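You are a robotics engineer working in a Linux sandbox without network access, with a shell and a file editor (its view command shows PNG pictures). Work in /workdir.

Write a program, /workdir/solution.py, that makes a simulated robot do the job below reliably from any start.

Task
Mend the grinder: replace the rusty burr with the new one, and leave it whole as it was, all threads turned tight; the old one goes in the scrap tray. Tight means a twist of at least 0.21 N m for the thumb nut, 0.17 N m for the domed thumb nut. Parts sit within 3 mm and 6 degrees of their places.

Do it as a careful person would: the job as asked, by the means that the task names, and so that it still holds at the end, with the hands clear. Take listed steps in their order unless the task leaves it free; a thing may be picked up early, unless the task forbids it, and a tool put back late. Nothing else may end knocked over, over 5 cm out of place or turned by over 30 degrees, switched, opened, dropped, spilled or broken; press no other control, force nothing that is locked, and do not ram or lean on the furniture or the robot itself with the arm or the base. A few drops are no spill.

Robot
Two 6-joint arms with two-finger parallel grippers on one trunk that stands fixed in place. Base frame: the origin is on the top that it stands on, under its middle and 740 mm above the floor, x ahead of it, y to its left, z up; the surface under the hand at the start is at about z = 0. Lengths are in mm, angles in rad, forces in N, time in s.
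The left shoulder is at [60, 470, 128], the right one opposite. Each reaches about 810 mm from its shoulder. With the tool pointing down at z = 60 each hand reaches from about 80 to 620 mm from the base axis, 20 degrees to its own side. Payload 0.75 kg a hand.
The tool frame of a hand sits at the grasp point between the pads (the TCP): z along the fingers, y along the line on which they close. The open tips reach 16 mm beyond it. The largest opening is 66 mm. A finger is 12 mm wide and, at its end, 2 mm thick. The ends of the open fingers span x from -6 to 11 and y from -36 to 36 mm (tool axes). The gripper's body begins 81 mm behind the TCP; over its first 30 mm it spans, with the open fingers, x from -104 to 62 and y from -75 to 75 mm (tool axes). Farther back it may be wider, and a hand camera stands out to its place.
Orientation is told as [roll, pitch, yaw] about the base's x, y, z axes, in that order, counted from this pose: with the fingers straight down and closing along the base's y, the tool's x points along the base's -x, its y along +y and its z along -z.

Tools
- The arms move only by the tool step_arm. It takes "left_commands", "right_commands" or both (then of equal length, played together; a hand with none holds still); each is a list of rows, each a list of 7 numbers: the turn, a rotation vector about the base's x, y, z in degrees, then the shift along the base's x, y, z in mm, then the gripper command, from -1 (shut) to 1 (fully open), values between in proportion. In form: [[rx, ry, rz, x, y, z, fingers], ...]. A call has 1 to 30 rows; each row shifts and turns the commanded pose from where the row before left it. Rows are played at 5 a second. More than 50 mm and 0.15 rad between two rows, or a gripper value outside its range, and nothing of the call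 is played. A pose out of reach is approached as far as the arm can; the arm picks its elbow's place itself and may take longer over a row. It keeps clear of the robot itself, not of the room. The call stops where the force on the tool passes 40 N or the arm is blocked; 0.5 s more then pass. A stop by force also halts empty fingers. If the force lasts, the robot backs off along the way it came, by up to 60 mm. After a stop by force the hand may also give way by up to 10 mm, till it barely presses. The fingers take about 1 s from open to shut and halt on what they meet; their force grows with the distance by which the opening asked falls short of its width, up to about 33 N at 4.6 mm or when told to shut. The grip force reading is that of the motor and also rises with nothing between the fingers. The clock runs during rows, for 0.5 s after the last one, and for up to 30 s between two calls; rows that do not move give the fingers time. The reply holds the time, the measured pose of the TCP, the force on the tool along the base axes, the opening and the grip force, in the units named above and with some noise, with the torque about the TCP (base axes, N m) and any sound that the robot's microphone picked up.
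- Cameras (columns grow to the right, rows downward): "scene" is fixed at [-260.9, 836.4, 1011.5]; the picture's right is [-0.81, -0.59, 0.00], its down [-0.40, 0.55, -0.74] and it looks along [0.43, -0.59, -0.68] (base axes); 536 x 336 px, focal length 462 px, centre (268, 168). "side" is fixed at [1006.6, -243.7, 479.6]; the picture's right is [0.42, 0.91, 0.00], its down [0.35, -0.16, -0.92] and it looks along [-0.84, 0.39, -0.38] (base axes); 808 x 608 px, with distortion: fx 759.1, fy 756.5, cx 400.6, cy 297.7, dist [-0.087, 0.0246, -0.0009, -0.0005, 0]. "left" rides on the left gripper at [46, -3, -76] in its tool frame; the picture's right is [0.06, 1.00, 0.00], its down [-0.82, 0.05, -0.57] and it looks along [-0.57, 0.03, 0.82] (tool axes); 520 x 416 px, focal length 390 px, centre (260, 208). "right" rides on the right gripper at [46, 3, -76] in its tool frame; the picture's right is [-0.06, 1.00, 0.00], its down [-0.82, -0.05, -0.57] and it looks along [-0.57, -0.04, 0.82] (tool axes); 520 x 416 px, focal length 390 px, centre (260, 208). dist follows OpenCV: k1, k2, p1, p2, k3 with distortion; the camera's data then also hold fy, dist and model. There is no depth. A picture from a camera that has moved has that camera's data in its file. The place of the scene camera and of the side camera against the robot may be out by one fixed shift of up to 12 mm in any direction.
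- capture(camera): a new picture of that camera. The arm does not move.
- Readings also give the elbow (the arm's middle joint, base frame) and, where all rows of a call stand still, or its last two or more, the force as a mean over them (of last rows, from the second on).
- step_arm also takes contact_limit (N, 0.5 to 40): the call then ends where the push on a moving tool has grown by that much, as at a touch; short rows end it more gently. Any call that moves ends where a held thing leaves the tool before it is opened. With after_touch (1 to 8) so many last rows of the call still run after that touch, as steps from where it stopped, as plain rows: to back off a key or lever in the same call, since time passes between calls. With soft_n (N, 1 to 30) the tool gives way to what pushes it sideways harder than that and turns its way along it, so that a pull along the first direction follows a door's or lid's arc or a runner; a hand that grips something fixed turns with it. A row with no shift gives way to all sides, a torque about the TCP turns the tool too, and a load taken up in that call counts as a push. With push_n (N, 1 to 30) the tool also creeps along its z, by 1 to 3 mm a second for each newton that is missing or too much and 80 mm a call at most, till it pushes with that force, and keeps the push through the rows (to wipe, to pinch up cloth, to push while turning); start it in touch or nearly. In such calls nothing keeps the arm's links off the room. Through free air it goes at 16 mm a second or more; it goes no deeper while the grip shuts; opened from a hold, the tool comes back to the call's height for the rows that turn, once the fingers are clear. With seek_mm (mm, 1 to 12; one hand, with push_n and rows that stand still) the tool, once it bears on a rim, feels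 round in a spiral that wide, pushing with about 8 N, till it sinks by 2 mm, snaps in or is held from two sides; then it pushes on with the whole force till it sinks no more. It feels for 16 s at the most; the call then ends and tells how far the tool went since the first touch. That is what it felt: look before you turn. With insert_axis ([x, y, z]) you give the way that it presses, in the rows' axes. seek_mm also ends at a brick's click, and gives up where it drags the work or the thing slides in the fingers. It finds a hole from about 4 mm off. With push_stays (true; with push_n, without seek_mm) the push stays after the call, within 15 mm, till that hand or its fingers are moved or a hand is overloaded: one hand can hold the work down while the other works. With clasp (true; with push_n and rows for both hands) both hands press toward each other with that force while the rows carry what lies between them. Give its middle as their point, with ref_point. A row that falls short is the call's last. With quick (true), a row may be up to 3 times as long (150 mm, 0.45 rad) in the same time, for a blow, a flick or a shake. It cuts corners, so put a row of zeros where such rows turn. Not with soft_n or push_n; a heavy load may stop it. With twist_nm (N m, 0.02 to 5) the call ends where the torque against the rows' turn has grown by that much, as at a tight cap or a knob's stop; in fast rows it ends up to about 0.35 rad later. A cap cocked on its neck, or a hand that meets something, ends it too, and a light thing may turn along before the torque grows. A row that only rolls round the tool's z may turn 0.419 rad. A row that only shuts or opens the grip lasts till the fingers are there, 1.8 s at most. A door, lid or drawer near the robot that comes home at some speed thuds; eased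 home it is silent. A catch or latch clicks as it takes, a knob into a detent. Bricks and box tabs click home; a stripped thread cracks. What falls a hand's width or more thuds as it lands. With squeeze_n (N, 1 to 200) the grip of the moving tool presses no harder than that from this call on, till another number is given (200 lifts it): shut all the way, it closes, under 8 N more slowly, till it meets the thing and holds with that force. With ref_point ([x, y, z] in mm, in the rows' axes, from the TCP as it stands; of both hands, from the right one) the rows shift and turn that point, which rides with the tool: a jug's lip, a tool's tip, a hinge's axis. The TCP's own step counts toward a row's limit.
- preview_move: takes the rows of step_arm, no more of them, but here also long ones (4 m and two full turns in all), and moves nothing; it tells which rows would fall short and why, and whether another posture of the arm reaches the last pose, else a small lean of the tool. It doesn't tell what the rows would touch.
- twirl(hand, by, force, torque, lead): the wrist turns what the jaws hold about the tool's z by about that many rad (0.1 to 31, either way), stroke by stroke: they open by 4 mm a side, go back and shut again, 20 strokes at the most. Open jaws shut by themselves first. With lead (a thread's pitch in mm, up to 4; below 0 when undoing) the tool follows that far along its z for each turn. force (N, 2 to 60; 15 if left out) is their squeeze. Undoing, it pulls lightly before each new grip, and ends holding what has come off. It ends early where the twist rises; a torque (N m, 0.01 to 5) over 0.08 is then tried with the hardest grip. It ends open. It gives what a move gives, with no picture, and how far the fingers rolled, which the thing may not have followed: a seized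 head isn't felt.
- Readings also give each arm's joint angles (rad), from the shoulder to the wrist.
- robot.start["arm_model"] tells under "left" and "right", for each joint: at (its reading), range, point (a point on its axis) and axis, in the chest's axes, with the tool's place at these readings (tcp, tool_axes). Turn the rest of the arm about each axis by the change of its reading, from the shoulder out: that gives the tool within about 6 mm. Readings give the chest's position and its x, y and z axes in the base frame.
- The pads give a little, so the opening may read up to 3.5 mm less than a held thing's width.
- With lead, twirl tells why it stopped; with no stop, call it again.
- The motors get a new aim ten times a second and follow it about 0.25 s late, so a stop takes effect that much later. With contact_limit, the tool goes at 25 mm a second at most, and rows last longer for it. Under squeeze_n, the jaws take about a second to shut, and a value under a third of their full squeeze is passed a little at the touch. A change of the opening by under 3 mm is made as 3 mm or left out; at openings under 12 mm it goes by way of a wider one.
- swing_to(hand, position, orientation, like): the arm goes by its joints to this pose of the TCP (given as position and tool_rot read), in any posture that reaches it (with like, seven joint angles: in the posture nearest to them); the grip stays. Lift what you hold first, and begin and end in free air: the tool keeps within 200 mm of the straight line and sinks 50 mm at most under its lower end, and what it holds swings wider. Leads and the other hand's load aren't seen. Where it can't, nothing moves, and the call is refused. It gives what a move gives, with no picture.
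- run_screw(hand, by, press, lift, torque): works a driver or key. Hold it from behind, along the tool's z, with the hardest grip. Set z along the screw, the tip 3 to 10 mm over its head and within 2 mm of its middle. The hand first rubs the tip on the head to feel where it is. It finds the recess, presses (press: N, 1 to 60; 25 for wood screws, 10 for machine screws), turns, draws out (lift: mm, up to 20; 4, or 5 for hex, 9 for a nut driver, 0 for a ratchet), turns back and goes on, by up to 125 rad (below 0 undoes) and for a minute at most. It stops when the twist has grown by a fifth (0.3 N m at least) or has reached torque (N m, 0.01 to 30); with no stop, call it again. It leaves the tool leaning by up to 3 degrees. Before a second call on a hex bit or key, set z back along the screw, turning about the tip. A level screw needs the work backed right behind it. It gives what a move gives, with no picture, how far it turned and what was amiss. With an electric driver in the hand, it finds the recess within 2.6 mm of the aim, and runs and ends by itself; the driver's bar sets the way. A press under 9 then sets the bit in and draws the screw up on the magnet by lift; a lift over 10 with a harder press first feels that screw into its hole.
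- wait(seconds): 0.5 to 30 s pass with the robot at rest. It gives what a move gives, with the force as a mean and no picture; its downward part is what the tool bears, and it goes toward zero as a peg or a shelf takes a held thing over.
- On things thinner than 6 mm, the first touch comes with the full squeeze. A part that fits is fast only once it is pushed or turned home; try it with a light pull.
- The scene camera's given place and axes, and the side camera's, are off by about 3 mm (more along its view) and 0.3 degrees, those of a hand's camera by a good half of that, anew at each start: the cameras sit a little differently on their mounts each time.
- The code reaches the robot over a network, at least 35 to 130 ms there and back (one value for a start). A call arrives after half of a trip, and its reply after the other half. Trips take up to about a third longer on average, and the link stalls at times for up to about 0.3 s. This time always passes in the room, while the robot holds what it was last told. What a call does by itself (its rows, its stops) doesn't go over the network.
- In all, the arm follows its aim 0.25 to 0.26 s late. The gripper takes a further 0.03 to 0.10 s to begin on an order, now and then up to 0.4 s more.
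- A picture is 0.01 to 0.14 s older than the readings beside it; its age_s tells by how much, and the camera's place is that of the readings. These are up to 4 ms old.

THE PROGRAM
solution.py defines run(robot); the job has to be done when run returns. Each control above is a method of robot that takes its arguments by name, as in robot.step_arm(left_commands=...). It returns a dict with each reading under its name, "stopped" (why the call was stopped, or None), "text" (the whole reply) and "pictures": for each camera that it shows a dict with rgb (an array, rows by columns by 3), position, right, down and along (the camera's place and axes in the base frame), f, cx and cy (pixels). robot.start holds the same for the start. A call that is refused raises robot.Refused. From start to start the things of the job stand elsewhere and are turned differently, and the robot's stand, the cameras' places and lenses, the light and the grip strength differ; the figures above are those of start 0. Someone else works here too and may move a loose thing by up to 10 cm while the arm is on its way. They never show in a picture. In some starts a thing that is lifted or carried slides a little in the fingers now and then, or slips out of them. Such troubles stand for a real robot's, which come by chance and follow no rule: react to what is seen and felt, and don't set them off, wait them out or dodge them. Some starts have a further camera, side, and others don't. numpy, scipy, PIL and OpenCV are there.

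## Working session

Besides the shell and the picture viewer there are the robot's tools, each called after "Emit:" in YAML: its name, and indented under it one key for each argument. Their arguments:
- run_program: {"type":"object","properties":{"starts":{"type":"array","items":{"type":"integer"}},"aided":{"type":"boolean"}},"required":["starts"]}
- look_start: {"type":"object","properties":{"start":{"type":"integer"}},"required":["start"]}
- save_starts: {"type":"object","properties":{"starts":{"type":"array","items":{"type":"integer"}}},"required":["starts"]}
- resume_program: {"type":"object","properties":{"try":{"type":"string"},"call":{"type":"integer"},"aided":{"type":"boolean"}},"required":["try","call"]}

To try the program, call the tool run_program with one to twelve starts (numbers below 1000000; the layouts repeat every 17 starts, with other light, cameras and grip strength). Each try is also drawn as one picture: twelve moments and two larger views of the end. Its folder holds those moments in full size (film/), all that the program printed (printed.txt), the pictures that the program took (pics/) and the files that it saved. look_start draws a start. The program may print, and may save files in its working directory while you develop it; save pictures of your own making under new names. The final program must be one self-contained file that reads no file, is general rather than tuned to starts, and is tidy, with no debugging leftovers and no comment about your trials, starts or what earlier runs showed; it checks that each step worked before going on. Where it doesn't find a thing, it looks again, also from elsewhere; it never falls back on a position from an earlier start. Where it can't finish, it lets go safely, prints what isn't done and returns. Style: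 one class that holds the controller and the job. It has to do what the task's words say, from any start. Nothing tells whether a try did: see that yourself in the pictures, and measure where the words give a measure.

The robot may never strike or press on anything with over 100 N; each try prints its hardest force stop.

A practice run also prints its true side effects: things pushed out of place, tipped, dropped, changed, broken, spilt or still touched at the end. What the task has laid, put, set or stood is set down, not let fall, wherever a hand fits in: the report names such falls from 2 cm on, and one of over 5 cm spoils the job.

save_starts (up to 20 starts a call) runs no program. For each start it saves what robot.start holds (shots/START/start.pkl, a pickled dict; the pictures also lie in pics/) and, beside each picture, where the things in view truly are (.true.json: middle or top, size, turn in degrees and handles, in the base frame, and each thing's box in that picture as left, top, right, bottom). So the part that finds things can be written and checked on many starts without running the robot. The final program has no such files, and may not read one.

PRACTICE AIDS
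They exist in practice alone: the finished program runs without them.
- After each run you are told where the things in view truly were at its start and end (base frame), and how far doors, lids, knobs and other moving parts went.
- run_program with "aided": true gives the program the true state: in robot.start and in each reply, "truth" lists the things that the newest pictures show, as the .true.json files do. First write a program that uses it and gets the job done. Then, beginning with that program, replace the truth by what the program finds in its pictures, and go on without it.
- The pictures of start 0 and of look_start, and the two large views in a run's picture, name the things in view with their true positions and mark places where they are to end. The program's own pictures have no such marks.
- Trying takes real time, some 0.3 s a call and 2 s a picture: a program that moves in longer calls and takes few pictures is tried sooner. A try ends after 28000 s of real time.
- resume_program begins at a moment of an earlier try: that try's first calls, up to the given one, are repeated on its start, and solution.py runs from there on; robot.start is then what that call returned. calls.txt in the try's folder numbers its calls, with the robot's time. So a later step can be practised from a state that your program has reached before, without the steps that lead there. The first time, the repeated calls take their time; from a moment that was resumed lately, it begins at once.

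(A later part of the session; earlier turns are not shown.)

Emit:
run_program:
  starts: [110]
  aided: true

```text
start 110: the program ran to its end; ended at 394 s after 77 calls; force stops 0; side effects: none; picture: runs/032_start110/film.png
truly, at the start (base frame, mm): spice grinder body middle [316.0, 49.0, 92.0], turned -86.0 degrees; new burr middle [232.0, 182.0, 25.0], turned -4.0 degrees; grinding ring middle [316.0, 49.0, 100.0], turned -86.0 degrees; grinder hopper middle [316.0, 49.0, 130.0], turned -86.0 degrees; grinder crank middle [280.0, 47.0, 172.0], turned -85.0 degrees; thumb nut middle [311.0, 113.0, 122.0], turned -86.0 degrees; thumb nut middle [321.0, -15.0, 122.0], turned -86.0 degrees; domed thumb nut middle [316.0, 49.0, 176.0], turned -85.0 degrees; rusty burr middle [316.0, 49.0, 103.0], turned -86.0 degrees; sumac scrap top [328.0, -167.0, 16.0], turned -91.0 degrees; scrap tray middle [328.0, -167.0, 22.0], turned -91.0 degrees; grey work board middle [331.0, 83.0, 10.0], turned -91.0 degrees; leaflet middle [605.0, 95.0, 133.0], turned -90.0 degrees
truly, at the end (base frame, mm): spice grinder body middle [316.0, 49.0, 92.0], turned -86.0 degrees; new burr middle [232.0, 182.0, 25.0], turned -4.0 degrees; grinding ring middle [316.0, 49.0, 100.0], turned -86.0 degrees; grinder hopper middle [316.0, 49.0, 130.0], turned -86.0 degrees; grinder crank middle [280.0, 47.0, 172.0], turned -85.0 degrees; thumb nut middle [311.0, 113.0, 122.0], turned -86.0 degrees; thumb nut middle [321.0, -15.0, 122.0], turned -86.0 degrees; domed thumb nut middle [316.0, 49.0, 176.0], turned -85.0 degrees; rusty burr middle [316.0, 49.0, 103.0], turned -86.0 degrees; sumac scrap top [328.0, -167.0, 16.0], turned -91.0 degrees; grey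 work board middle [331.0, 83.0, 10.0], turned -91.0 degrees; scrap tray middle [328.0, -167.0, 22.0], turned -91.0 degrees; leaflet middle [605.0, 95.0, 133.0], turned -90.0 degrees
bad 0 [-1.1   0.9  -0.03] [1.06 1.84 0.02]
home [ 0.17 -0.01  1.8   0.17] [284.1 -432.4 296.7]
```

```bash
cd /workdir; ls; tail -5 /tmp/plan_v10.txt; tail -5 /tmp/plan_new.txt; pgrep -af plantest; wc -l core.py
```

```text
__pycache__
build.sh
core.py
dev
e.sh
l.sh
m.sh
mont.py
old
p1_geom.py
p2_shapes.py
p3_models.py
p4_pics.py
p5_arm.py
p6_see.py
p7_find.py
p8_plan.py
p9_job.py
pics
runs
shots
solution.py
start0
v
  64 017_start13 crank      home t  0 at[189.5 163.7 12.0] gap 49 leaf281  0.1s OK  
  65 018_start2  ring       near t 90 at[459.3 -49.4 12.0] gap 83 leaf 22  1.9s OK  l l45>t0
  66 017_start13 domed nut  near t125 at[318.0 71.4 12.0] gap  6 leaf181  2.5s OK  r l45>t30
  67 018_start5  first nut  lid  t180 at[295.9 136.0 90.0] gap  8 leaf240 23.7s OK  l l35>t95 l l45>t0
  68 018_start5  second nut near t  0 at[388.8 -100.8 12.0] gap 54 leaf118  4.7s OK  r l0>t0
  42 017_start14 new burr   near t110 at[413.0 128.4 12.0] gap  7 leaf 78  6.1s OK  l l35>t30
  43 018_start10 crank      home t  0 at[418.0 -265.9 12.0] gap 13 leaf 56  0.3s OK  
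  44 018_start2  domed nut  home t  0 at[220.1 20.3 12.0] gap 38 leaf265  0.1s OK  
  45 018_start10 domed nut  home t 90 at[186.0 -268.6 12.0] gap 85 leaf304  4.1s OK  r l42>t0
  46 017_start13 crank      home t  0 at[233.5 143.7 12.0] gap 11 leaf260  0.0s OK  
2024 core.py
```

```bash
cd /workdir; head -20 solution.py; cp old/v11/core.py solution.py; ps aux | grep -i python | head; wc -l /tmp/plan_v10.txt /tmp/plan_new.txt; cat /tmp/pt.sh; grep -c " OK" /tmp/plan_v10.txt /tmp/plan_new.txt; grep -v " OK" /tmp/plan_v10.txt /tmp/plan_new.txt
```

```text
import sys,json; sys.path.insert(0,'/workdir/dev')
from dbg import *
def run(robot):
    j=Dev(robot); h='right'
    for hand in HANDS: j.find_fingers(hand); j.fix_aim(hand)
    j.enter('body',None,upright(315,51,90,-1.5),spread(1)); j.arms['left'].idle=True
    S=j.arms[h].shoulder
    def q(t): print(t,np.array(j.reply[h+'_joint angles']).round(2)[[0,4,5,6]],f1(j.where(h)[:3,3]))
    def pic(n):
        c=json.load(open('/workdir/runs/029_start110/pics/%d_right.json'%n)); cam=frame(np.array([c['right'],c['down'],c['along']]).T,c['position'])
        return raised(swung(cam@inverse(j.things['right camera'].pose),-1.15*UP,S),5)
    def safe(t,f,*a):
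        try: f(*a); q(t); return False
        except (Setback,robot.Refused) as e: q(t+' !! '+str(e)[:60]); return True
    j.go_home(h)
    rng=np.random.default_rng(1); bad=0; worst=[]
    for i in range(45):
        while True:
            az=rng.uniform(-.2,.35); p=S*(1,1,0)+rng.uniform(280,470)*heading(az)+rng.uniform(50,80)*UP
            T=upright(*p,rng.uniform(-3.2,3.2))@pitched(np.radians(rng.choice([-55,-45,45,55,55])))@PINCH
agent    18115  0.0  0.0   4320  2704 ?        S    21:00   0:00 grep -i python
   71 /tmp/plan_v10.txt
   47 /tmp/plan_new.txt
  118 total
cd /workdir
python3 - "$1" "$2" <<'Q'
import sys,importlib.util,runpy,os
for k in ('OMP_NUM_THREADS','OPENBLAS_NUM_THREADS','MKL_NUM_THREADS'): os.environ[k]='1'
spec=importlib.util.spec_from_file_location('core',sys.argv[1]); m=importlib.util.module_from_spec(spec); sys.modules['core']=m; spec.loader.exec_module(m)
n=int(sys.argv[2]); sys.path.insert(0,'/workdir/dev'); import plantest
for i in range(n): print(plantest.case(i)[1],flush=True)
Q
/tmp/plan_v10.txt:71
/tmp/plan_new.txt:47
```

```bash
cd /workdir; diff old/v11/core.py core.py
```

```text
472a473
> RAISED_ARM = (0, -0.5, 0, 1.9, 0, 0.6, 0)
486a488
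> LEAST_DIP = 0.3
580a583,589
>     @staticmethod
>     def forearm(wrist):
>         """The axis of the elbow, and the way from there to a wrist."""
>         across = unit(np.cross(UP, wrist))
>         fold = np.sqrt(np.maximum(ARM_LENGTH ** 2 - (wrist ** 2).sum(-1, keepdims=True), 0))
>         return across, (wrist - fold * unit(np.cross(wrist, across))) / 2
> 
584,586c593
<         across = unit(np.cross(UP, wrist))
<         fold = np.sqrt(np.maximum(ARM_LENGTH ** 2 - (wrist ** 2).sum(-1, keepdims=True), 0))
<         forearm, beyond = (wrist - fold * unit(np.cross(wrist, across))) / 2, HAND_LENGTH * pointing
---
>         (across, forearm), beyond = self.forearm(wrist), HAND_LENGTH * pointing
596c603,607
<         """The arm's stretch, and the bend and twist of its wrist, at these true tool poses."""
---
>         """The arm's stretch and its wrist's state at these true tool poses.
> 
>         The wrist's bend has a share that dips below the forearm; without that the wrist would turn over.
>         The twist is the hand's yaw against the arm, and the roll is what the last joint takes for it.
>         """
599,604c610,615
<         out, up = apart(wrist, (0, 0)), wrist[..., 2]
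<         stretch, azimuth = np.hypot(out, up), np.arctan2(wrist[..., 1], wrist[..., 0])
<         forearm = np.arctan2(out, up) + np.arccos(np.minimum(stretch / ARM_LENGTH, 1))
<         outward = pointing[..., 0] * np.cos(azimuth) + pointing[..., 1] * np.sin(azimuth)
<         bend = np.arccos(np.clip(np.sin(forearm) * outward + np.cos(forearm) * pointing[..., 2], -1, 1))
<         return Record(out=out, stretch=stretch, bend=bend, azimuth=azimuth, twist=wrap(yaw_of(poses) - azimuth))
---
>         stretch, azimuth = np.linalg.norm(wrist, axis=-1), np.arctan2(wrist[..., 1], wrist[..., 0])
>         across, forearm = self.forearm(wrist)
>         x, y, z = np.moveaxis((unit(forearm)[..., None] * poses[..., :3, :3]).sum(-2), -1, 0)
>         twist = wrap(yaw_of(poses) - azimuth)
>         return Record(out=apart(wrist, (0, 0)), stretch=stretch, azimuth=azimuth, bend=np.arccos(np.clip(z, -1, 1)), twist=twist,
>                       dip=(np.cross(across, unit(forearm)) * pointing).sum(-1), roll=twist + wrap(np.arctan2(-y, -x) - twist))
617,618c628,629
<                 & (arm.bend > 0.35 - 0.1 * more) & (np.abs(arm.twist) <= WIDEST_TWIST + 0.1 * more) & (lean < 56 + 6 * more)
<                 & (np.abs(poses[..., 2, 1]) < 0.27 + 0.25 * more))
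---
>                 & (arm.dip > LEAST_DIP + 0.1 - 0.1 * more) & (np.abs([arm.twist, arm.roll]).max(0) <= WIDEST_TWIST + 0.1 * more)
>                 & (lean < 56 + 6 * more) & (np.abs(poses[..., 2, 1]) < 0.27 + 0.25 * more))
622c633
<         """The pose, leant outward about a point (the pads, if none is given) as far as the arm's length asks."""
---
>         """The pose, leant about a point (the pads, if none is given) as far as the arm's length and its wrist ask."""
624,625c635,636
<         step = np.radians(0.5) * heading(self.azimuth(hand, about) - np.pi / 2)
<         for _ in range(80):
---
>         outward = np.radians(0.5) * heading(self.azimuth(hand, about) - np.pi / 2)
>         for _ in range(120):
627c638,642
<             if arm.stretch <= LONGEST_STRETCH + 10 * self.leeway(hand) and arm.bend < 2.1:
---
>             if arm.stretch > LONGEST_STRETCH + 10 * self.leeway(hand) or arm.bend > 2.1:
>                 pose = swung(pose, outward, about)
>             elif arm.dip < LEAST_DIP:
>                 pose = swung(pose, -outward, about)
>             else:
629d643
<             pose = swung(pose, step, about)
652a667,672
>     def swing(self, hand, aim, like):
>         """Go to an aim by the joints, in the posture nearest to the given joint angles."""
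>         turned = Rotation.from_matrix(aim[:3, :3] @ TOOL_DOWN).as_euler("xyz")
>         self.reply = self.robot.swing_to(hand=hand, position=aim[:3, 3].tolist(), orientation=turned.tolist(), like=list(like))
>         self.arms[hand].aim = aim
> 
655,656d674
<         arm, aim = self.arms[hand], self.aim_for(hand, self.where(hand))
<         turned = Rotation.from_matrix(aim[:3, :3] @ TOOL_DOWN).as_euler("xyz")
658,660c676
<             self.reply = self.robot.swing_to(hand=hand, position=aim[:3, 3].tolist(), orientation=turned.tolist(),
<                                              like=list(self.reply[hand + "_joint angles"]))
<             arm.aim = aim
---
>             self.swing(hand, self.aim_for(hand, self.where(hand)), self.reply[hand + "_joint angles"])
662c678,684
<             arm.aim = self.reading(hand)
---
>             self.arms[hand].aim = self.reading(hand)
> 
>     def unwind(self, hand):
>         """Swing a wrist that has turned over back to its usual posture, high in front of the shoulder."""
>         forearm_roll, bend = self.reply[hand + "_joint angles"][4:6]
>         if bend < 0 or abs(forearm_roll) > 2:
>             self.swing(hand, self.forward(hand, np.array(RAISED_ARM)[JOINTS])[0], RAISED_ARM)
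1947,1948c1969,1970
<             name = self.held(hand)
<             for action in (self.put_away, self.lower_away, self.back_off) if name or not self.arms[hand].idle else ():
---
>             actions = (self.put_away, self.lower_away, self.back_off, self.unwind)
>             for action in actions if self.held(hand) or not self.arms[hand].idle else ():
```

```bash
cd /workdir; pkill -f "old/v10/core.py 100"; (time timeout 280 python3 dev/fake.py 2) 2>&1 | tail -15; wc -l /tmp/plan_new.txt; grep -v " OK" /tmp/plan_new.txt
```

```text
--- 2
The grinder is mended.
END steps 19 clock 1454 calls 591 pics 0 wall 24 cpu 24
looks 260 hits 51 ik 0

real	0m24.137s
user	0m23.818s
sys	0m0.108s
47 /tmp/plan_new.txt
```

```bash
cd /workdir; sed -n 46,52p /tmp/plan_v10.txt; echo; tail -3 /tmp/plan_new.txt; awk '{for(i=1;i<=NF;i++) if($i ~ /^[0-9.]+s$/){s+=$i}} END{print s}' <(head -47 /tmp/plan_v10.txt); awk '{for(i=1;i<=NF;i++) if($i ~ /^[0-9.]+s$/){s+=$i}} END{print s}' <(head -47 /tmp/plan_new.txt); cp core.py solution.py; mkdir -p old/v12; cp core.py p?_*.py old/v12/; python3 -c "import ast,sys; ast.parse(open('solution.py').read())"; grep -n "open(\|/workdir\|truth" solution.py
```

```text
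  45 018_start10 domed nut  home t 90 at[186.0 -268.6 12.0] gap 85 leaf304  3.2s OK  r l42>t0
  46 017_start13 crank      home t  0 at[233.5 143.7 12.0] gap 11 leaf260  0.0s OK  
  47 017_start14 new burr   home t180 at[357.6 311.3 12.0] gap 20 leaf135 38.2s OK  l l30>t95 l l50>t15
  48 018_start5  ring       near t 90 at[359.2 223.3 12.0] gap 20 leaf140  5.1s OK  l l16>t30
  49 018_start5  new burr   near t  0 at[284.3 -64.4 12.0] gap 18 leaf217  1.9s OK  
  50 017_start14 first nut  near t180 at[404.3 -95.7 12.0] gap 30 leaf 84 17.7s OK  r l35>t95 r l45>t0
  51 017_start13 second nut home t  0 at[297.9 69.6 12.0] gap  8 leaf199  0.4s OK  

  58 018_start4  crank      home t  0 at[264.3 78.6 12.0] gap 14 leaf216  1.2s OK  l l10>t0
  59 018_start10 first nut  lid  t  0 at[367.2 41.4 90.0] gap  7 leaf151  0.5s OK  
  60 018_start4  ring       near t  0 at[438.9 -70.9 12.0] gap 18 leaf 33  2.0s OK  
277.1
469.8
```

Emit:
run_program:
  starts: [127,200,206,271,333,349,684,906,1714,5115,8500,34007]
  aided: false

```text
start 127: the program ran to its end; ended at 1743 s after 894 calls; force stops 0; side effects: none; picture: runs/033_start127/film.png
truly, at the start (base frame, mm): spice grinder body middle [316.0, 49.0, 92.0], turned -86.0 degrees; new burr middle [232.0, 182.0, 25.0], turned -4.0 degrees; grinding ring middle [316.0, 49.0, 100.0], turned -86.0 degrees; grinder hopper middle [316.0, 49.0, 130.0], turned -86.0 degrees; grinder crank middle [280.0, 47.0, 172.0], turned -85.0 degrees; thumb nut middle [311.0, 113.0, 122.0], turned -86.0 degrees; thumb nut middle [321.0, -15.0, 122.0], turned -86.0 degrees; domed thumb nut middle [316.0, 49.0, 176.0], turned -85.0 degrees; rusty burr middle [316.0, 49.0, 103.0], turned -86.0 degrees; sumac scrap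 top [328.0, -167.0, 16.0], turned -91.0 degrees; scrap tray middle [328.0, -167.0, 22.0], turned -91.0 degrees; grey work board middle [331.0, 83.0, 10.0], turned -91.0 degrees; leaflet middle [605.0, 95.0, 133.0], turned -90.0 degrees
truly, at the end (base frame, mm): spice grinder body middle [314.0, 49.0, 92.0], turned -86.0 degrees; new burr middle [314.0, 49.0, 103.0], turned 18.0 degrees; grinding ring middle [314.0, 48.0, 100.0], turned -71.0 degrees; grinder hopper middle [314.0, 49.0, 130.0], turned -86.0 degrees; grinder crank middle [279.0, 46.0, 172.0], turned -85.0 degrees; thumb nut middle [309.0, 113.0, 122.0], turned -2.0 degrees; thumb nut middle [319.0, -15.0, 122.0], turned -29.0 degrees; domed thumb nut middle [314.0, 49.0, 176.0], turned -24.0 degrees; rusty burr middle [329.0, -165.0, 29.0], turned -105.0 degrees; sumac scrap top [328.0, -167.0, 16.0], turned -91.0 degrees; red t-shirt middle [361.0, 608.0, 38.0], its own corners (two of the hem, then the upper outer ends) [[361.0, 534.0, 1.0], [347.0, 607.0, 1.0], [454.0, 661.0, 1.0], [276.0, 558.0, 1.0]], the middle of its top edge [370.0, 687.0, 7.0], 19% lying open; scrap tray middle [328.0, -167.0, 22.0], turned -91.0 degrees
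The grinder is mended.

start 200: the program ran to its end; ended at 1677 s after 901 calls; force stops 0; side effects: none; picture: runs/033_start200/film.png
truly, at the start (base frame, mm): spice grinder body middle [370.0, 167.0, 92.0], turned -99.0 degrees; new burr middle [218.0, 253.0, 25.0], turned 37.0 degrees; grinding ring middle [370.0, 167.0, 100.0], turned -99.0 degrees; grinder hopper middle [370.0, 167.0, 130.0], turned -99.0 degrees; grinder crank middle [335.0, 172.0, 172.0], turned -99.0 degrees; thumb nut middle [380.0, 230.0, 122.0], turned -99.0 degrees; thumb nut middle [360.0, 103.0, 122.0], turned -99.0 degrees; domed thumb nut middle [370.0, 167.0, 176.0], turned -99.0 degrees; rusty burr middle [370.0, 167.0, 103.0], turned -99.0 degrees; sumac scrap top [315.0, -250.0, 16.0], turned -92.0 degrees; grey work board middle [323.0, 0.0, 10.0], turned -92.0 degrees; scrap tray middle [315.0, -250.0, 22.0], turned -92.0 degrees; leaflet middle [605.0, 95.0, 133.0], turned -90.0 degrees
truly, at the end (base frame, mm): spice grinder body middle [368.0, 167.0, 92.0], turned -99.0 degrees; new burr middle [368.0, 167.0, 103.0], turned 72.0 degrees; grinding ring middle [368.0, 166.0, 100.0], turned -114.0 degrees; grinder hopper middle [368.0, 166.0, 130.0], turned -100.0 degrees; grinder crank middle [334.0, 175.0, 172.0], turned -103.0 degrees; thumb nut middle [379.0, 230.0, 122.0], turned 72.0 degrees; thumb nut middle [358.0, 104.0, 122.0], turned 79.0 degrees; domed thumb nut middle [368.0, 167.0, 176.0], turned -34.0 degrees; rusty burr middle [315.0, -249.0, 29.0], turned -122.0 degrees; sumac scrap top [315.0, -250.0, 16.0], turned -92.0 degrees; scrap tray middle [315.0, -250.0, 22.0], turned -92.0 degrees
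The grinder is mended.

start 206: the program ran to its end; ended at 1846 s after 970 calls; force stops 0; side effects: none; picture: runs/033_start206/film.png
truly, at the start (base frame, mm): spice grinder body middle [343.0, 104.0, 92.0], turned -133.0 degrees; new burr middle [280.0, 281.0, 25.0], turned -171.0 degrees; grinding ring middle [343.0, 104.0, 100.0], turned -133.0 degrees; grinder hopper middle [343.0, 104.0, 130.0], turned -133.0 degrees; grinder crank middle [317.0, 128.0, 172.0], turned -133.0 degrees; thumb nut middle [387.0, 151.0, 122.0], turned -133.0 degrees; thumb nut middle [299.0, 57.0, 122.0], turned -133.0 degrees; domed thumb nut middle [343.0, 104.0, 176.0], turned -133.0 degrees; rusty burr middle [343.0, 104.0, 103.0], turned -133.0 degrees; sumac scrap top [313.0, -191.0, 16.0], turned -92.0 degrees; grey work board middle [321.0, 59.0, 10.0], turned -92.0 degrees; leaflet middle [605.0, 45.0, 133.0], turned -90.0 degrees; scrap tray middle [313.0, -191.0, 22.0], turned -92.0 degrees
truly, at the end (base frame, mm): spice grinder body middle [337.0, 112.0, 92.0], turned -131.0 degrees; new burr middle [336.0, 112.0, 103.0], turned -152.0 degrees; grinding ring middle [337.0, 112.0, 100.0], turned -101.0 degrees; grinder hopper middle [336.0, 111.0, 130.0], turned -131.0 degrees; grinder crank middle [310.0, 134.0, 172.0], turned -131.0 degrees; thumb nut middle [379.0, 160.0, 122.0], turned -72.0 degrees; thumb nut middle [295.0, 63.0, 122.0], turned 93.0 degrees; domed thumb nut middle [337.0, 112.0, 176.0], turned 34.0 degrees; rusty burr middle [312.0, -190.0, 29.0], turned 102.0 degrees; sumac scrap top [313.0, -191.0, 16.0], turned -92.0 degrees; red t-shirt middle [360.0, 558.0, 38.0], its own corners (two of the hem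, then the upper outer ends) [[361.0, 484.0, 1.0], [347.0, 557.0, 1.0], [454.0, 611.0, 1.0], [276.0, 508.0, 1.0]], the middle of its top edge [370.0, 637.0, 7.0], 19% lying open; scrap tray middle [313.0, -191.0, 22.0], turned -92.0 degrees
The grinder is mended.

start 271: the program ran to its end; ended at 1790 s after 899 calls; force stops 0; side effects: none; picture: runs/033_start271/film.png
truly, at the start (base frame, mm): spice grinder body middle [313.0, 27.0, 92.0], turned -95.0 degrees; new burr middle [278.0, 325.0, 25.0], turned 19.0 degrees; grinding ring middle [313.0, 27.0, 100.0], turned -95.0 degrees; grinder hopper middle [313.0, 27.0, 130.0], turned -95.0 degrees; grinder crank middle [278.0, 29.0, 172.0], turned -95.0 degrees; thumb nut middle [318.0, 90.0, 122.0], turned -95.0 degrees; thumb nut middle [307.0, -37.0, 122.0], turned -95.0 degrees; domed thumb nut middle [313.0, 27.0, 176.0], turned -93.0 degrees; rusty burr middle [313.0, 27.0, 103.0], turned -95.0 degrees; sumac scrap top [326.0, -171.0, 16.0], turned -89.0 degrees; scrap tray middle [326.0, -171.0, 22.0], turned -89.0 degrees; grey work board middle [323.0, 79.0, 10.0], turned -89.0 degrees; leaflet middle [605.0, 95.0, 133.0], turned -90.0 degrees
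truly, at the end (base frame, mm): spice grinder body middle [310.0, 24.0, 92.0], turned -97.0 degrees; new burr middle [309.0, 24.0, 103.0], turned -31.0 degrees; grinding ring middle [310.0, 24.0, 100.0], turned -126.0 degrees; grinder hopper middle [309.0, 24.0, 130.0], turned -97.0 degrees; grinder crank middle [275.0, 31.0, 172.0], turned -100.0 degrees; thumb nut middle [317.0, 88.0, 122.0], turned -61.0 degrees; thumb nut middle [302.0, -39.0, 122.0], turned -47.0 degrees; domed thumb nut middle [310.0, 24.0, 176.0], turned -29.0 degrees; rusty burr middle [329.0, -170.0, 29.0], turned -106.0 degrees; sumac scrap top [326.0, -171.0, 16.0], turned -89.0 degrees; red t-shirt middle [361.0, 608.0, 38.0], its own corners (two of the hem, then the upper outer ends) [[361.0, 534.0, 1.0], [347.0, 607.0, 1.0], [454.0, 661.0, 1.0], [276.0, 558.0, 1.0]], the middle of its top edge [370.0, 687.0, 7.0], 19% lying open; scrap tray middle [326.0, -171.0, 22.0], turned -89.0 degrees
Setback (put on the crank): the crank isn't where it was
The grinder is mended.

start 333: the program ran to its end; ended at 1879 s after 556 calls; force stops 0; side effects: none; picture: runs/033_start333/film.png
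truly, at the start (base frame, mm): spice grinder body middle [322.0, -34.0, 92.0], turned -88.0 degrees; new burr middle [163.0, 208.0, 25.0], turned -18.0 degrees; grinding ring middle [322.0, -34.0, 100.0], turned -88.0 degrees; grinder hopper middle [322.0, -34.0, 130.0], turned -88.0 degrees; grinder crank middle [287.0, -35.0, 172.0], turned -88.0 degrees; thumb nut middle [320.0, 30.0, 122.0], turned -88.0 degrees; thumb nut middle [324.0, -98.0, 122.0], turned -88.0 degrees; domed thumb nut middle [322.0, -34.0, 176.0], turned -88.0 degrees; sumac scrap top [324.0, -264.0, 16.0], turned -88.0 degrees; red t-shirt middle [361.0, 508.0, 38.0], its own corners (two of the hem, then the upper outer ends) [[361.0, 434.0, 1.0], [347.0, 507.0, 1.0], [454.0, 561.0, 1.0], [276.0, 458.0, 1.0]], the middle of its top edge [370.0, 587.0, 7.0], 19% lying open; scrap tray middle [324.0, -264.0, 22.0], turned -88.0 degrees; grey work board middle [316.0, -14.0, 10.0], turned -88.0 degrees
truly, at the end (base frame, mm): spice grinder body middle [322.0, -34.0, 92.0], turned -88.0 degrees; new burr middle [163.0, 208.0, 25.0], turned -18.0 degrees; grinding ring middle [322.0, -34.0, 100.0], turned -88.0 degrees; grinder hopper middle [322.0, -34.0, 130.0], turned -88.0 degrees; grinder crank middle [285.0, -35.0, 169.0], turned -88.0 degrees; thumb nut middle [320.0, 30.0, 122.0], turned -88.0 degrees; thumb nut middle [324.0, -98.0, 122.0], turned -88.0 degrees; domed thumb nut middle [563.0, -259.0, 11.0], turned 153.0 degrees; sumac scrap top [324.0, -264.0, 16.0], turned -88.0 degrees; red t-shirt middle [361.0, 508.0, 38.0], its own corners (two of the hem, then the upper outer ends) [[361.0, 434.0, 1.0], [347.0, 507.0, 1.0], [454.0, 561.0, 1.0], [276.0, 458.0, 1.0]],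 the middle of its top edge [370.0, 587.0, 7.0], 19% lying open; scrap tray middle [324.0, -264.0, 22.0], turned -88.0 degrees
Setback (take off the domed nut): stopped in row 22 (right hand): the held thing left the tool; the commanded pose is now the measured one
Setback (take off the domed nut): left hand out of reach, approached as far as the arm can
Setback (take off the domed nut): right hand out of reach, approached as far as the arm can
Setback (take off the domed nut): right hand out of reach, approached as far as the arm can
Setback (take off the domed nut): right hand out of reach, approached as far as the arm can
Setback (take off the domed nut): right hand out of reach, approached as far as the arm can
Not done: take off the domed nut; take off the crank; take off the second nut; take off the first nut; take off the hopper; take off the ring; put the rusty burr in the tray; put on the new burr; put on the ring; put on the hopper; put on the first nut; put on the second nut; put on the crank; put on the domed nut; square up the crank; check the work

start 349: the program ran to its end; ended at 1870 s after 965 calls; force stops 0; side effects: none; picture: runs/033_start349/film.png
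truly, at the start (base frame, mm): spice grinder body middle [298.0, 31.0, 92.0], turned -51.0 degrees; new burr middle [196.0, 327.0, 25.0], turned 6.0 degrees; grinding ring middle [298.0, 31.0, 100.0], turned -51.0 degrees; grinder hopper middle [298.0, 31.0, 130.0], turned -51.0 degrees; grinder crank middle [271.0, 9.0, 172.0], turned -51.0 degrees; thumb nut middle [258.0, 80.0, 122.0], turned -51.0 degrees; thumb nut middle [339.0, -19.0, 122.0], turned -51.0 degrees; domed thumb nut middle [298.0, 31.0, 176.0], turned -50.0 degrees; rusty burr middle [298.0, 31.0, 103.0], turned -51.0 degrees; sumac scrap top [335.0, -170.0, 16.0], turned -90.0 degrees; scrap tray middle [335.0, -170.0, 22.0], turned -90.0 degrees; grey work board middle [335.0, 80.0, 10.0], turned -90.0 degrees; leaflet middle [607.0, 105.0, 133.0], turned -90.0 degrees
truly, at the end (base frame, mm): spice grinder body middle [295.0, 27.0, 92.0], turned -56.0 degrees; new burr middle [294.0, 27.0, 103.0], turned -21.0 degrees; grinding ring middle [294.0, 27.0, 100.0], turned -56.0 degrees; grinder hopper middle [295.0, 26.0, 130.0], turned -57.0 degrees; grinder crank middle [266.0, 7.0, 172.0], turned -56.0 degrees; thumb nut middle [259.0, 80.0, 122.0], turned 6.0 degrees; thumb nut middle [331.0, -26.0, 122.0], turned -34.0 degrees; domed thumb nut middle [295.0, 27.0, 176.0], turned 8.0 degrees; rusty burr middle [339.0, -161.0, 29.0], turned -62.0 degrees; sumac scrap top [335.0, -172.0, 16.0], turned -90.0 degrees; red t-shirt middle [361.0, 608.0, 38.0], its own corners (two of the hem, then the upper outer ends) [[361.0, 534.0, 1.0], [347.0, 607.0, 1.0], [454.0, 661.0, 1.0], [276.0, 558.0, 1.0]], the middle of its top edge [370.0, 687.0, 7.0], 19% lying open; scrap tray middle [335.0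, -172.0, 22.0], turned -90.0 degrees
The grinder is mended.

start 684: the program ran to its end; ended at 2266 s after 1104 calls; force stops 0; side effects: none; picture: runs/033_start684/film.png
truly, at the start (base frame, mm): spice grinder body middle [366.0, 54.0, 92.0], turned -76.0 degrees; new burr middle [250.0, 315.0, 25.0], turned 59.0 degrees; grinding ring middle [366.0, 54.0, 100.0], turned -76.0 degrees; grinder hopper middle [366.0, 54.0, 130.0], turned -76.0 degrees; grinder crank middle [331.0, 45.0, 172.0], turned -76.0 degrees; thumb nut middle [350.0, 116.0, 122.0], turned -76.0 degrees; thumb nut middle [381.0, -9.0, 122.0], turned -76.0 degrees; domed thumb nut middle [366.0, 54.0, 176.0], turned -76.0 degrees; rusty burr middle [366.0, 54.0, 103.0], turned -76.0 degrees; sumac scrap top [319.0, -177.0, 16.0], turned -91.0 degrees; scrap tray middle [319.0, -177.0, 22.0], turned -91.0 degrees; grey work board middle [322.0, 73.0, 10.0], turned -91.0 degrees; leaflet middle [605.0, 95.0, 133.0], turned -90.0 degrees
truly, at the end (base frame, mm): spice grinder body middle [361.0, 57.0, 92.0], turned -76.0 degrees; new burr middle [361.0, 57.0, 103.0], turned 50.0 degrees; grinding ring middle [361.0, 56.0, 100.0], turned -75.0 degrees; grinder hopper middle [360.0, 57.0, 130.0], turned -76.0 degrees; grinder crank middle [327.0, 49.0, 172.0], turned -77.0 degrees; thumb nut middle [345.0, 119.0, 122.0], turned -137.0 degrees; thumb nut middle [376.0, -5.0, 122.0], turned 13.0 degrees; domed thumb nut middle [361.0, 57.0, 176.0], turned 47.0 degrees; rusty burr middle [328.0, -175.0, 29.0], turned -78.0 degrees; sumac scrap top [316.0, -177.0, 16.0], turned -91.0 degrees; red t-shirt middle [361.0, 608.0, 38.0], its own corners (two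 of the hem, then the upper outer ends) [[361.0, 534.0, 1.0], [347.0, 607.0, 1.0], [454.0, 661.0, 1.0], [276.0, 558.0, 1.0]], the middle of its top edge [370.0, 687.0, 7.0], 19% lying open; scrap tray middle [316.0, -177.0, 22.0], turned -91.0 degrees
Setback (take off the first nut): stopped in row 10 (left hand): the held thing left the tool; the commanded pose is now the measured one
Setback (take off the hopper): stopped in row 7 (left hand): the held thing left the tool; the commanded pose is now the measured one
Setback (put on the ring): stopped in row 10 (left hand): the held thing left the tool; the commanded pose is now the measured one
The grinder is mended.

start 906: the program ran to its end; ended at 1739 s after 942 calls; force stops 0; side effects: none; picture: runs/033_start906/film.png
truly, at the start (base frame, mm): spice grinder body middle [340.0, 92.0, 92.0], turned -95.0 degrees; new burr middle [167.0, 252.0, 19.0], turned -166.0 degrees; grinding ring middle [340.0, 92.0, 100.0], turned -95.0 degrees; grinder hopper middle [340.0, 92.0, 130.0], turned -95.0 degrees; grinder crank middle [305.0, 95.0, 172.0], turned -95.0 degrees; thumb nut middle [345.0, 156.0, 122.0], turned -95.0 degrees; thumb nut middle [335.0, 28.0, 122.0], turned -95.0 degrees; domed thumb nut middle [340.0, 92.0, 176.0], turned -93.0 degrees; rusty burr middle [340.0, 92.0, 103.0], turned -95.0 degrees; sumac scrap top [335.0, -220.0, 16.0], turned -90.0 degrees; grey work board middle [335.0, 30.0, 10.0], turned -90.0 degrees; scrap tray middle [335.0, -220.0, 22.0], turned -90.0 degrees; leaflet middle [605.0, 45.0, 133.0], turned -90.0 degrees
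truly, at the end (base frame, mm): spice grinder body middle [336.0, 90.0, 92.0], turned -96.0 degrees; new burr middle [336.0, 90.0, 103.0], turned 143.0 degrees; grinding ring middle [336.0, 91.0, 100.0], turned -95.0 degrees; grinder hopper middle [336.0, 89.0, 130.0], turned -96.0 degrees; grinder crank middle [301.0, 94.0, 172.0], turned -96.0 degrees; thumb nut middle [343.0, 154.0, 122.0], turned -42.0 degrees; thumb nut middle [330.0, 27.0, 122.0], turned -14.0 degrees; domed thumb nut middle [336.0, 90.0, 176.0], turned -36.0 degrees; rusty burr middle [339.0, -218.0, 29.0], turned -150.0 degrees; sumac scrap top [335.0, -220.0, 16.0], turned -90.0 degrees; red t-shirt middle [361.0, 558.0, 38.0], its own corners (two of the hem, then the upper outer ends) [[361.0, 484.0, 1.0], [347.0, 557.0, 1.0], [454.0, 611.0, 1.0], [276.0, 508.0, 1.0]], the middle of its top edge [370.0, 637.0, 7.0], 19% lying open; scrap tray middle [335.0, -220.0, 22.0], turned -90.0 degrees
The grinder is mended.

start 1714: the program ran to its end; ended at 1911 s after 932 calls; force stops 0; side effects: none; picture: runs/033_start1714/film.png
truly, at the start (base frame, mm): spice grinder body middle [350.0, 41.0, 92.0], turned -133.0 degrees; new burr middle [274.0, 341.0, 25.0], turned 43.0 degrees; grinding ring middle [350.0, 41.0, 100.0], turned -133.0 degrees; grinder hopper middle [350.0, 41.0, 130.0], turned -133.0 degrees; grinder crank middle [324.0, 65.0, 172.0], turned -133.0 degrees; thumb nut middle [393.0, 88.0, 122.0], turned -133.0 degrees; thumb nut middle [306.0, -6.0, 122.0], turned -133.0 degrees; domed thumb nut middle [350.0, 41.0, 176.0], turned -133.0 degrees; rusty burr middle [350.0, 41.0, 103.0], turned -133.0 degrees; sumac scrap top [320.0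, -187.0, 16.0], turned -90.0 degrees; scrap tray middle [320.0, -187.0, 22.0], turned -90.0 degrees; grey work board middle [320.0, 63.0, 10.0], turned -90.0 degrees; leaflet middle [604.0, 96.0, 133.0], turned -89.0 degrees
truly, at the end (base frame, mm): spice grinder body middle [346.0, 49.0, 92.0], turned -129.0 degrees; new burr middle [346.0, 49.0, 103.0], turned 16.0 degrees; grinding ring middle [346.0, 49.0, 100.0], turned -84.0 degrees; grinder hopper middle [346.0, 49.0, 130.0], turned -129.0 degrees; grinder crank middle [319.0, 71.0, 172.0], turned -129.0 degrees; thumb nut middle [387.0, 98.0, 122.0], turned -48.0 degrees; thumb nut middle [306.0, -1.0, 122.0], turned 52.0 degrees; domed thumb nut middle [346.0, 49.0, 176.0], turned -70.0 degrees; rusty burr middle [324.0, -184.0, 29.0], turned -151.0 degrees; sumac scrap top [320.0, -186.0, 16.0], turned -90.0 degrees; red t-shirt middle [361.0, 608.0, 38.0], its own corners (two of the hem, then the upper outer ends) [[361.0, 534.0, 1.0], [347.0, 607.0, 1.0], [454.0, 661.0, 1.0], [276.0, 558.0, 1.0]], the middle of its top edge [370.0, 687.0, 7.0], 19% lying open; scrap tray middle [320.0, -186.0, 22.0], turned -90.0 degrees
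The grinder is mended.

start 5115: the program ran to its end; ended at 1724 s after 889 calls; force stops 0; side effects: none; picture: runs/033_start5115/film.png
truly, at the start (base frame, mm): spice grinder body middle [334.0, -35.0, 92.0], turned -68.0 degrees; new burr middle [208.0, 155.0, 25.0], turned 53.0 degrees; grinding ring middle [334.0, -35.0, 100.0], turned -68.0 degrees; grinder hopper middle [334.0, -35.0, 130.0], turned -68.0 degrees; grinder crank middle [301.0, -48.0, 172.0], turned -68.0 degrees; thumb nut middle [310.0, 25.0, 122.0], turned -68.0 degrees; thumb nut middle [357.0, -94.0, 122.0], turned -68.0 degrees; domed thumb nut middle [334.0, -35.0, 176.0], turned -68.0 degrees; rusty burr middle [334.0, -35.0, 103.0], turned -68.0 degrees; sumac scrap top [328.0, -235.0, 16.0], turned -88.0 degrees; scrap tray middle [328.0, -235.0, 22.0], turned -88.0 degrees; red t-shirt middle [361.0, 508.0, 38.0], its own corners (two of the hem, then the upper outer ends) [[361.0, 434.0, 1.0], [347.0, 507.0, 1.0], [454.0, 561.0, 1.0], [276.0, 458.0, 1.0]], the middle of its top edge [370.0, 587.0, 7.0], 19% lying open; grey work board middle [320.0, 14.0, 10.0], turned -88.0 degrees; leaflet middle [605.0, -5.0, 133.0], turned -90.0 degrees
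truly, at the end (base frame, mm): spice grinder body middle [330.0, -42.0, 92.0], turned -73.0 degrees; new burr middle [329.0, -43.0, 103.0], turned 40.0 degrees; grinding ring middle [329.0, -43.0, 100.0], turned -89.0 degrees; grinder hopper middle [329.0, -43.0, 130.0], turned -73.0 degrees; grinder crank middle [296.0, -51.0, 172.0], turned -76.0 degrees; thumb nut middle [311.0, 19.0, 122.0], turned 2.0 degrees; thumb nut middle [348.0, -104.0, 122.0], turned -26.0 degrees; domed thumb nut middle [330.0, -42.0, 176.0], turned -5.0 degrees; rusty burr middle [331.0, -236.0, 29.0], turned -91.0 degrees; sumac scrap top [327.0, -236.0, 16.0], turned -88.0 degrees; red t-shirt middle [361.0, 508.0, 38.0], its own corners (two of the hem, then the upper outer ends) [[361.0, 434.0, 1.0], [347.0, 507.0, 1.0], [454.0, 561.0, 1.0], [276.0, 458.0, 1.0]], the middle of its top edge [370.0, 587.0, 7.0], 19% lying open; scrap tray middle [327.0, -236.0, 22.0], turned -88.0 degrees
The grinder is mended.

start 8500: the program ran to its end; ended at 1747 s after 890 calls; force stops 0; side effects: none; picture: runs/033_start8500/film.png
truly, at the start (base frame, mm): spice grinder body middle [303.0, -10.0, 92.0], turned -91.0 degrees; new burr middle [251.0, 347.0, 25.0], turned -138.0 degrees; grinding ring middle [303.0, -10.0, 100.0], turned -91.0 degrees; grinder hopper middle [303.0, -10.0, 130.0], turned -91.0 degrees; grinder crank middle [268.0, -10.0, 172.0], turned -91.0 degrees; thumb nut middle [304.0, 54.0, 122.0], turned -91.0 degrees; thumb nut middle [302.0, -74.0, 122.0], turned -91.0 degrees; domed thumb nut middle [303.0, -10.0, 176.0], turned -89.0 degrees; rusty burr middle [303.0, -10.0, 103.0], turned -91.0 degrees; sumac scrap top [336.0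, -187.0, 16.0], turned -89.0 degrees; scrap tray middle [336.0, -187.0, 22.0], turned -89.0 degrees; grey work board middle [331.0, 63.0, 10.0], turned -89.0 degrees; leaflet middle [605.0, 95.0, 133.0], turned -90.0 degrees
truly, at the end (base frame, mm): spice grinder body middle [303.0, -18.0, 92.0], turned -95.0 degrees; new burr middle [303.0, -17.0, 103.0], turned -171.0 degrees; grinding ring middle [303.0, -17.0, 100.0], turned -50.0 degrees; grinder hopper middle [303.0, -18.0, 130.0], turned -96.0 degrees; grinder crank middle [269.0, -13.0, 172.0], turned -98.0 degrees; thumb nut middle [309.0, 46.0, 122.0], turned 78.0 degrees; thumb nut middle [297.0, -82.0, 122.0], turned -109.0 degrees; domed thumb nut middle [303.0, -18.0, 176.0], turned -45.0 degrees; rusty burr middle [339.0, -184.0, 29.0], turned -104.0 degrees; sumac scrap top [335.0, -188.0, 16.0], turned -89.0 degrees; red t-shirt middle [361.0, 608.0, 38.0], its own corners (two of the hem, then the upper outer ends) [[361.0, 534.0, 1.0], [347.0, 607.0, 1.0], [454.0, 661.0, 1.0], [276.0, 558.0, 1.0]], the middle of its top edge [370.0, 687.0, 7.0], 19% lying open; scrap tray middle [335.0, -188.0, 22.0], turned -89.0 degrees
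Setback (put on the second nut): the second nut isn't where it was
The grinder is mended.

start 34007: the program ran to its end; ended at 1639 s after 893 calls; force stops 0; side effects: none; picture: runs/033_start34007/film.png
truly, at the start (base frame, mm): spice grinder body middle [354.0, 105.0, 92.0], turned -80.0 degrees; new burr middle [213.0, 138.0, 25.0], turned -26.0 degrees; grinding ring middle [354.0, 105.0, 100.0], turned -80.0 degrees; grinder hopper middle [354.0, 105.0, 130.0], turned -80.0 degrees; grinder crank middle [320.0, 99.0, 172.0], turned -80.0 degrees; thumb nut middle [344.0, 168.0, 122.0], turned -80.0 degrees; thumb nut middle [365.0, 42.0, 122.0], turned -80.0 degrees; domed thumb nut middle [354.0, 105.0, 176.0], turned -80.0 degrees; rusty burr middle [354.0, 105.0, 103.0], turned -80.0 degrees; sumac scrap top [312.0, -249.0, 16.0], turned -90.0 degrees; grey work board middle [312.0, 1.0, 10.0], turned -90.0 degrees; scrap tray middle [312.0, -249.0, 22.0], turned -90.0 degrees; leaflet middle [583.0, 32.0, 133.0], turned -90.0 degrees; red t-shirt middle [361.0, 508.0, 38.0], its own corners (two of the hem, then the upper outer ends) [[361.0, 434.0, 1.0], [347.0, 507.0, 1.0], [454.0, 561.0, 1.0], [276.0, 458.0, 1.0]], the middle of its top edge [370.0, 587.0, 7.0], 19% lying open
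truly, at the end (base frame, mm): spice grinder body middle [348.0, 108.0, 92.0], turned -78.0 degrees; new burr middle [348.0, 108.0, 103.0], turned 15.0 degrees; grinding ring middle [348.0, 108.0, 100.0], turned -64.0 degrees; grinder hopper middle [349.0, 108.0, 130.0], turned -79.0 degrees; grinder crank middle [313.0, 104.0, 172.0], turned -83.0 degrees; thumb nut middle [335.0, 171.0, 122.0], turned 99.0 degrees; thumb nut middle [361.0, 46.0, 122.0], turned 74.0 degrees; domed thumb nut middle [348.0, 108.0, 176.0], turned -21.0 degrees; rusty burr middle [315.0, -247.0, 29.0], turned -120.0 degrees; sumac scrap top [313.0, -249.0, 16.0], turned -90.0 degrees; red t-shirt middle [361.0, 508.0, 38.0], its own corners (two of the hem, then the upper outer ends) [[361.0, 434.0, 1.0], [347.0, 507.0, 1.0], [454.0, 561.0, 1.0], [276.0, 458.0, 1.0]], the middle of its top edge [370.0, 587.0, 7.0], 19% lying open; scrap tray middle [313.0, -249.0, 22.0], turned -90.0 degrees
The grinder is mended.
```

```bash
cd /workdir; cmp core.py solution.py && echo same; ls runs/033_start333 | head; ls runs/033_start333/pics | wc -l; cat runs/033_start333/printed.txt; cut -c1-210 runs/033_start333/calls.txt | awk 'NR<8 || NR%25==0'
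```

```text
same
calls.txt
film
film.png
pics
printed.txt
solution.py
440
Setback (take off the domed nut): stopped in row 22 (right hand): the held thing left the tool; the commanded pose is now the measured one
Setback (take off the domed nut): left hand out of reach, approached as far as the arm can
Setback (take off the domed nut): right hand out of reach, approached as far as the arm can
Setback (take off the domed nut): right hand out of reach, approached as far as the arm can
Setback (take off the domed nut): right hand out of reach, approached as far as the arm can
Setback (take off the domed nut): right hand out of reach, approached as far as the arm can
Not done: take off the domed nut; take off the crank; take off the second nut; take off the first nut; take off the hopper; take off the ring; put the rusty burr in the tray; put on the new burr; put on the ring; put on the hopper; put on the first nut; put on the second nut; put on the crank; put on the domed nut; square up the crank; check the work
1 1.1 s swing_to
2 2.1 s swing_to
3 6.4 s step_arm
4 12.9 s step_arm
5 13.1 s capture
6 35.3 s step_arm
7 41.6 s step_arm
25 97.8 s capture
50 163.1 s capture
75 222.7 s step_arm
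100 306.1 s step_arm
125 419.7 s step_arm
150 505.6 s step_arm
175 578.9 s step_arm
200 654.0 s step_arm
225 736.4 s step_arm
250 835.4 s capture
275 919.5 s step_arm
300 1001.5 s step_arm
325 1106.5 s step_arm
350 1198.2 s step_arm
375 1273.9 s capture
400 1359.6 s step_arm
425 1464.8 s step_arm
450 1544.7 s capture
475 1619.2 s capture
500 1705.4 s step_arm
525 1785.3 s capture
550 1863.5 s step_arm
```

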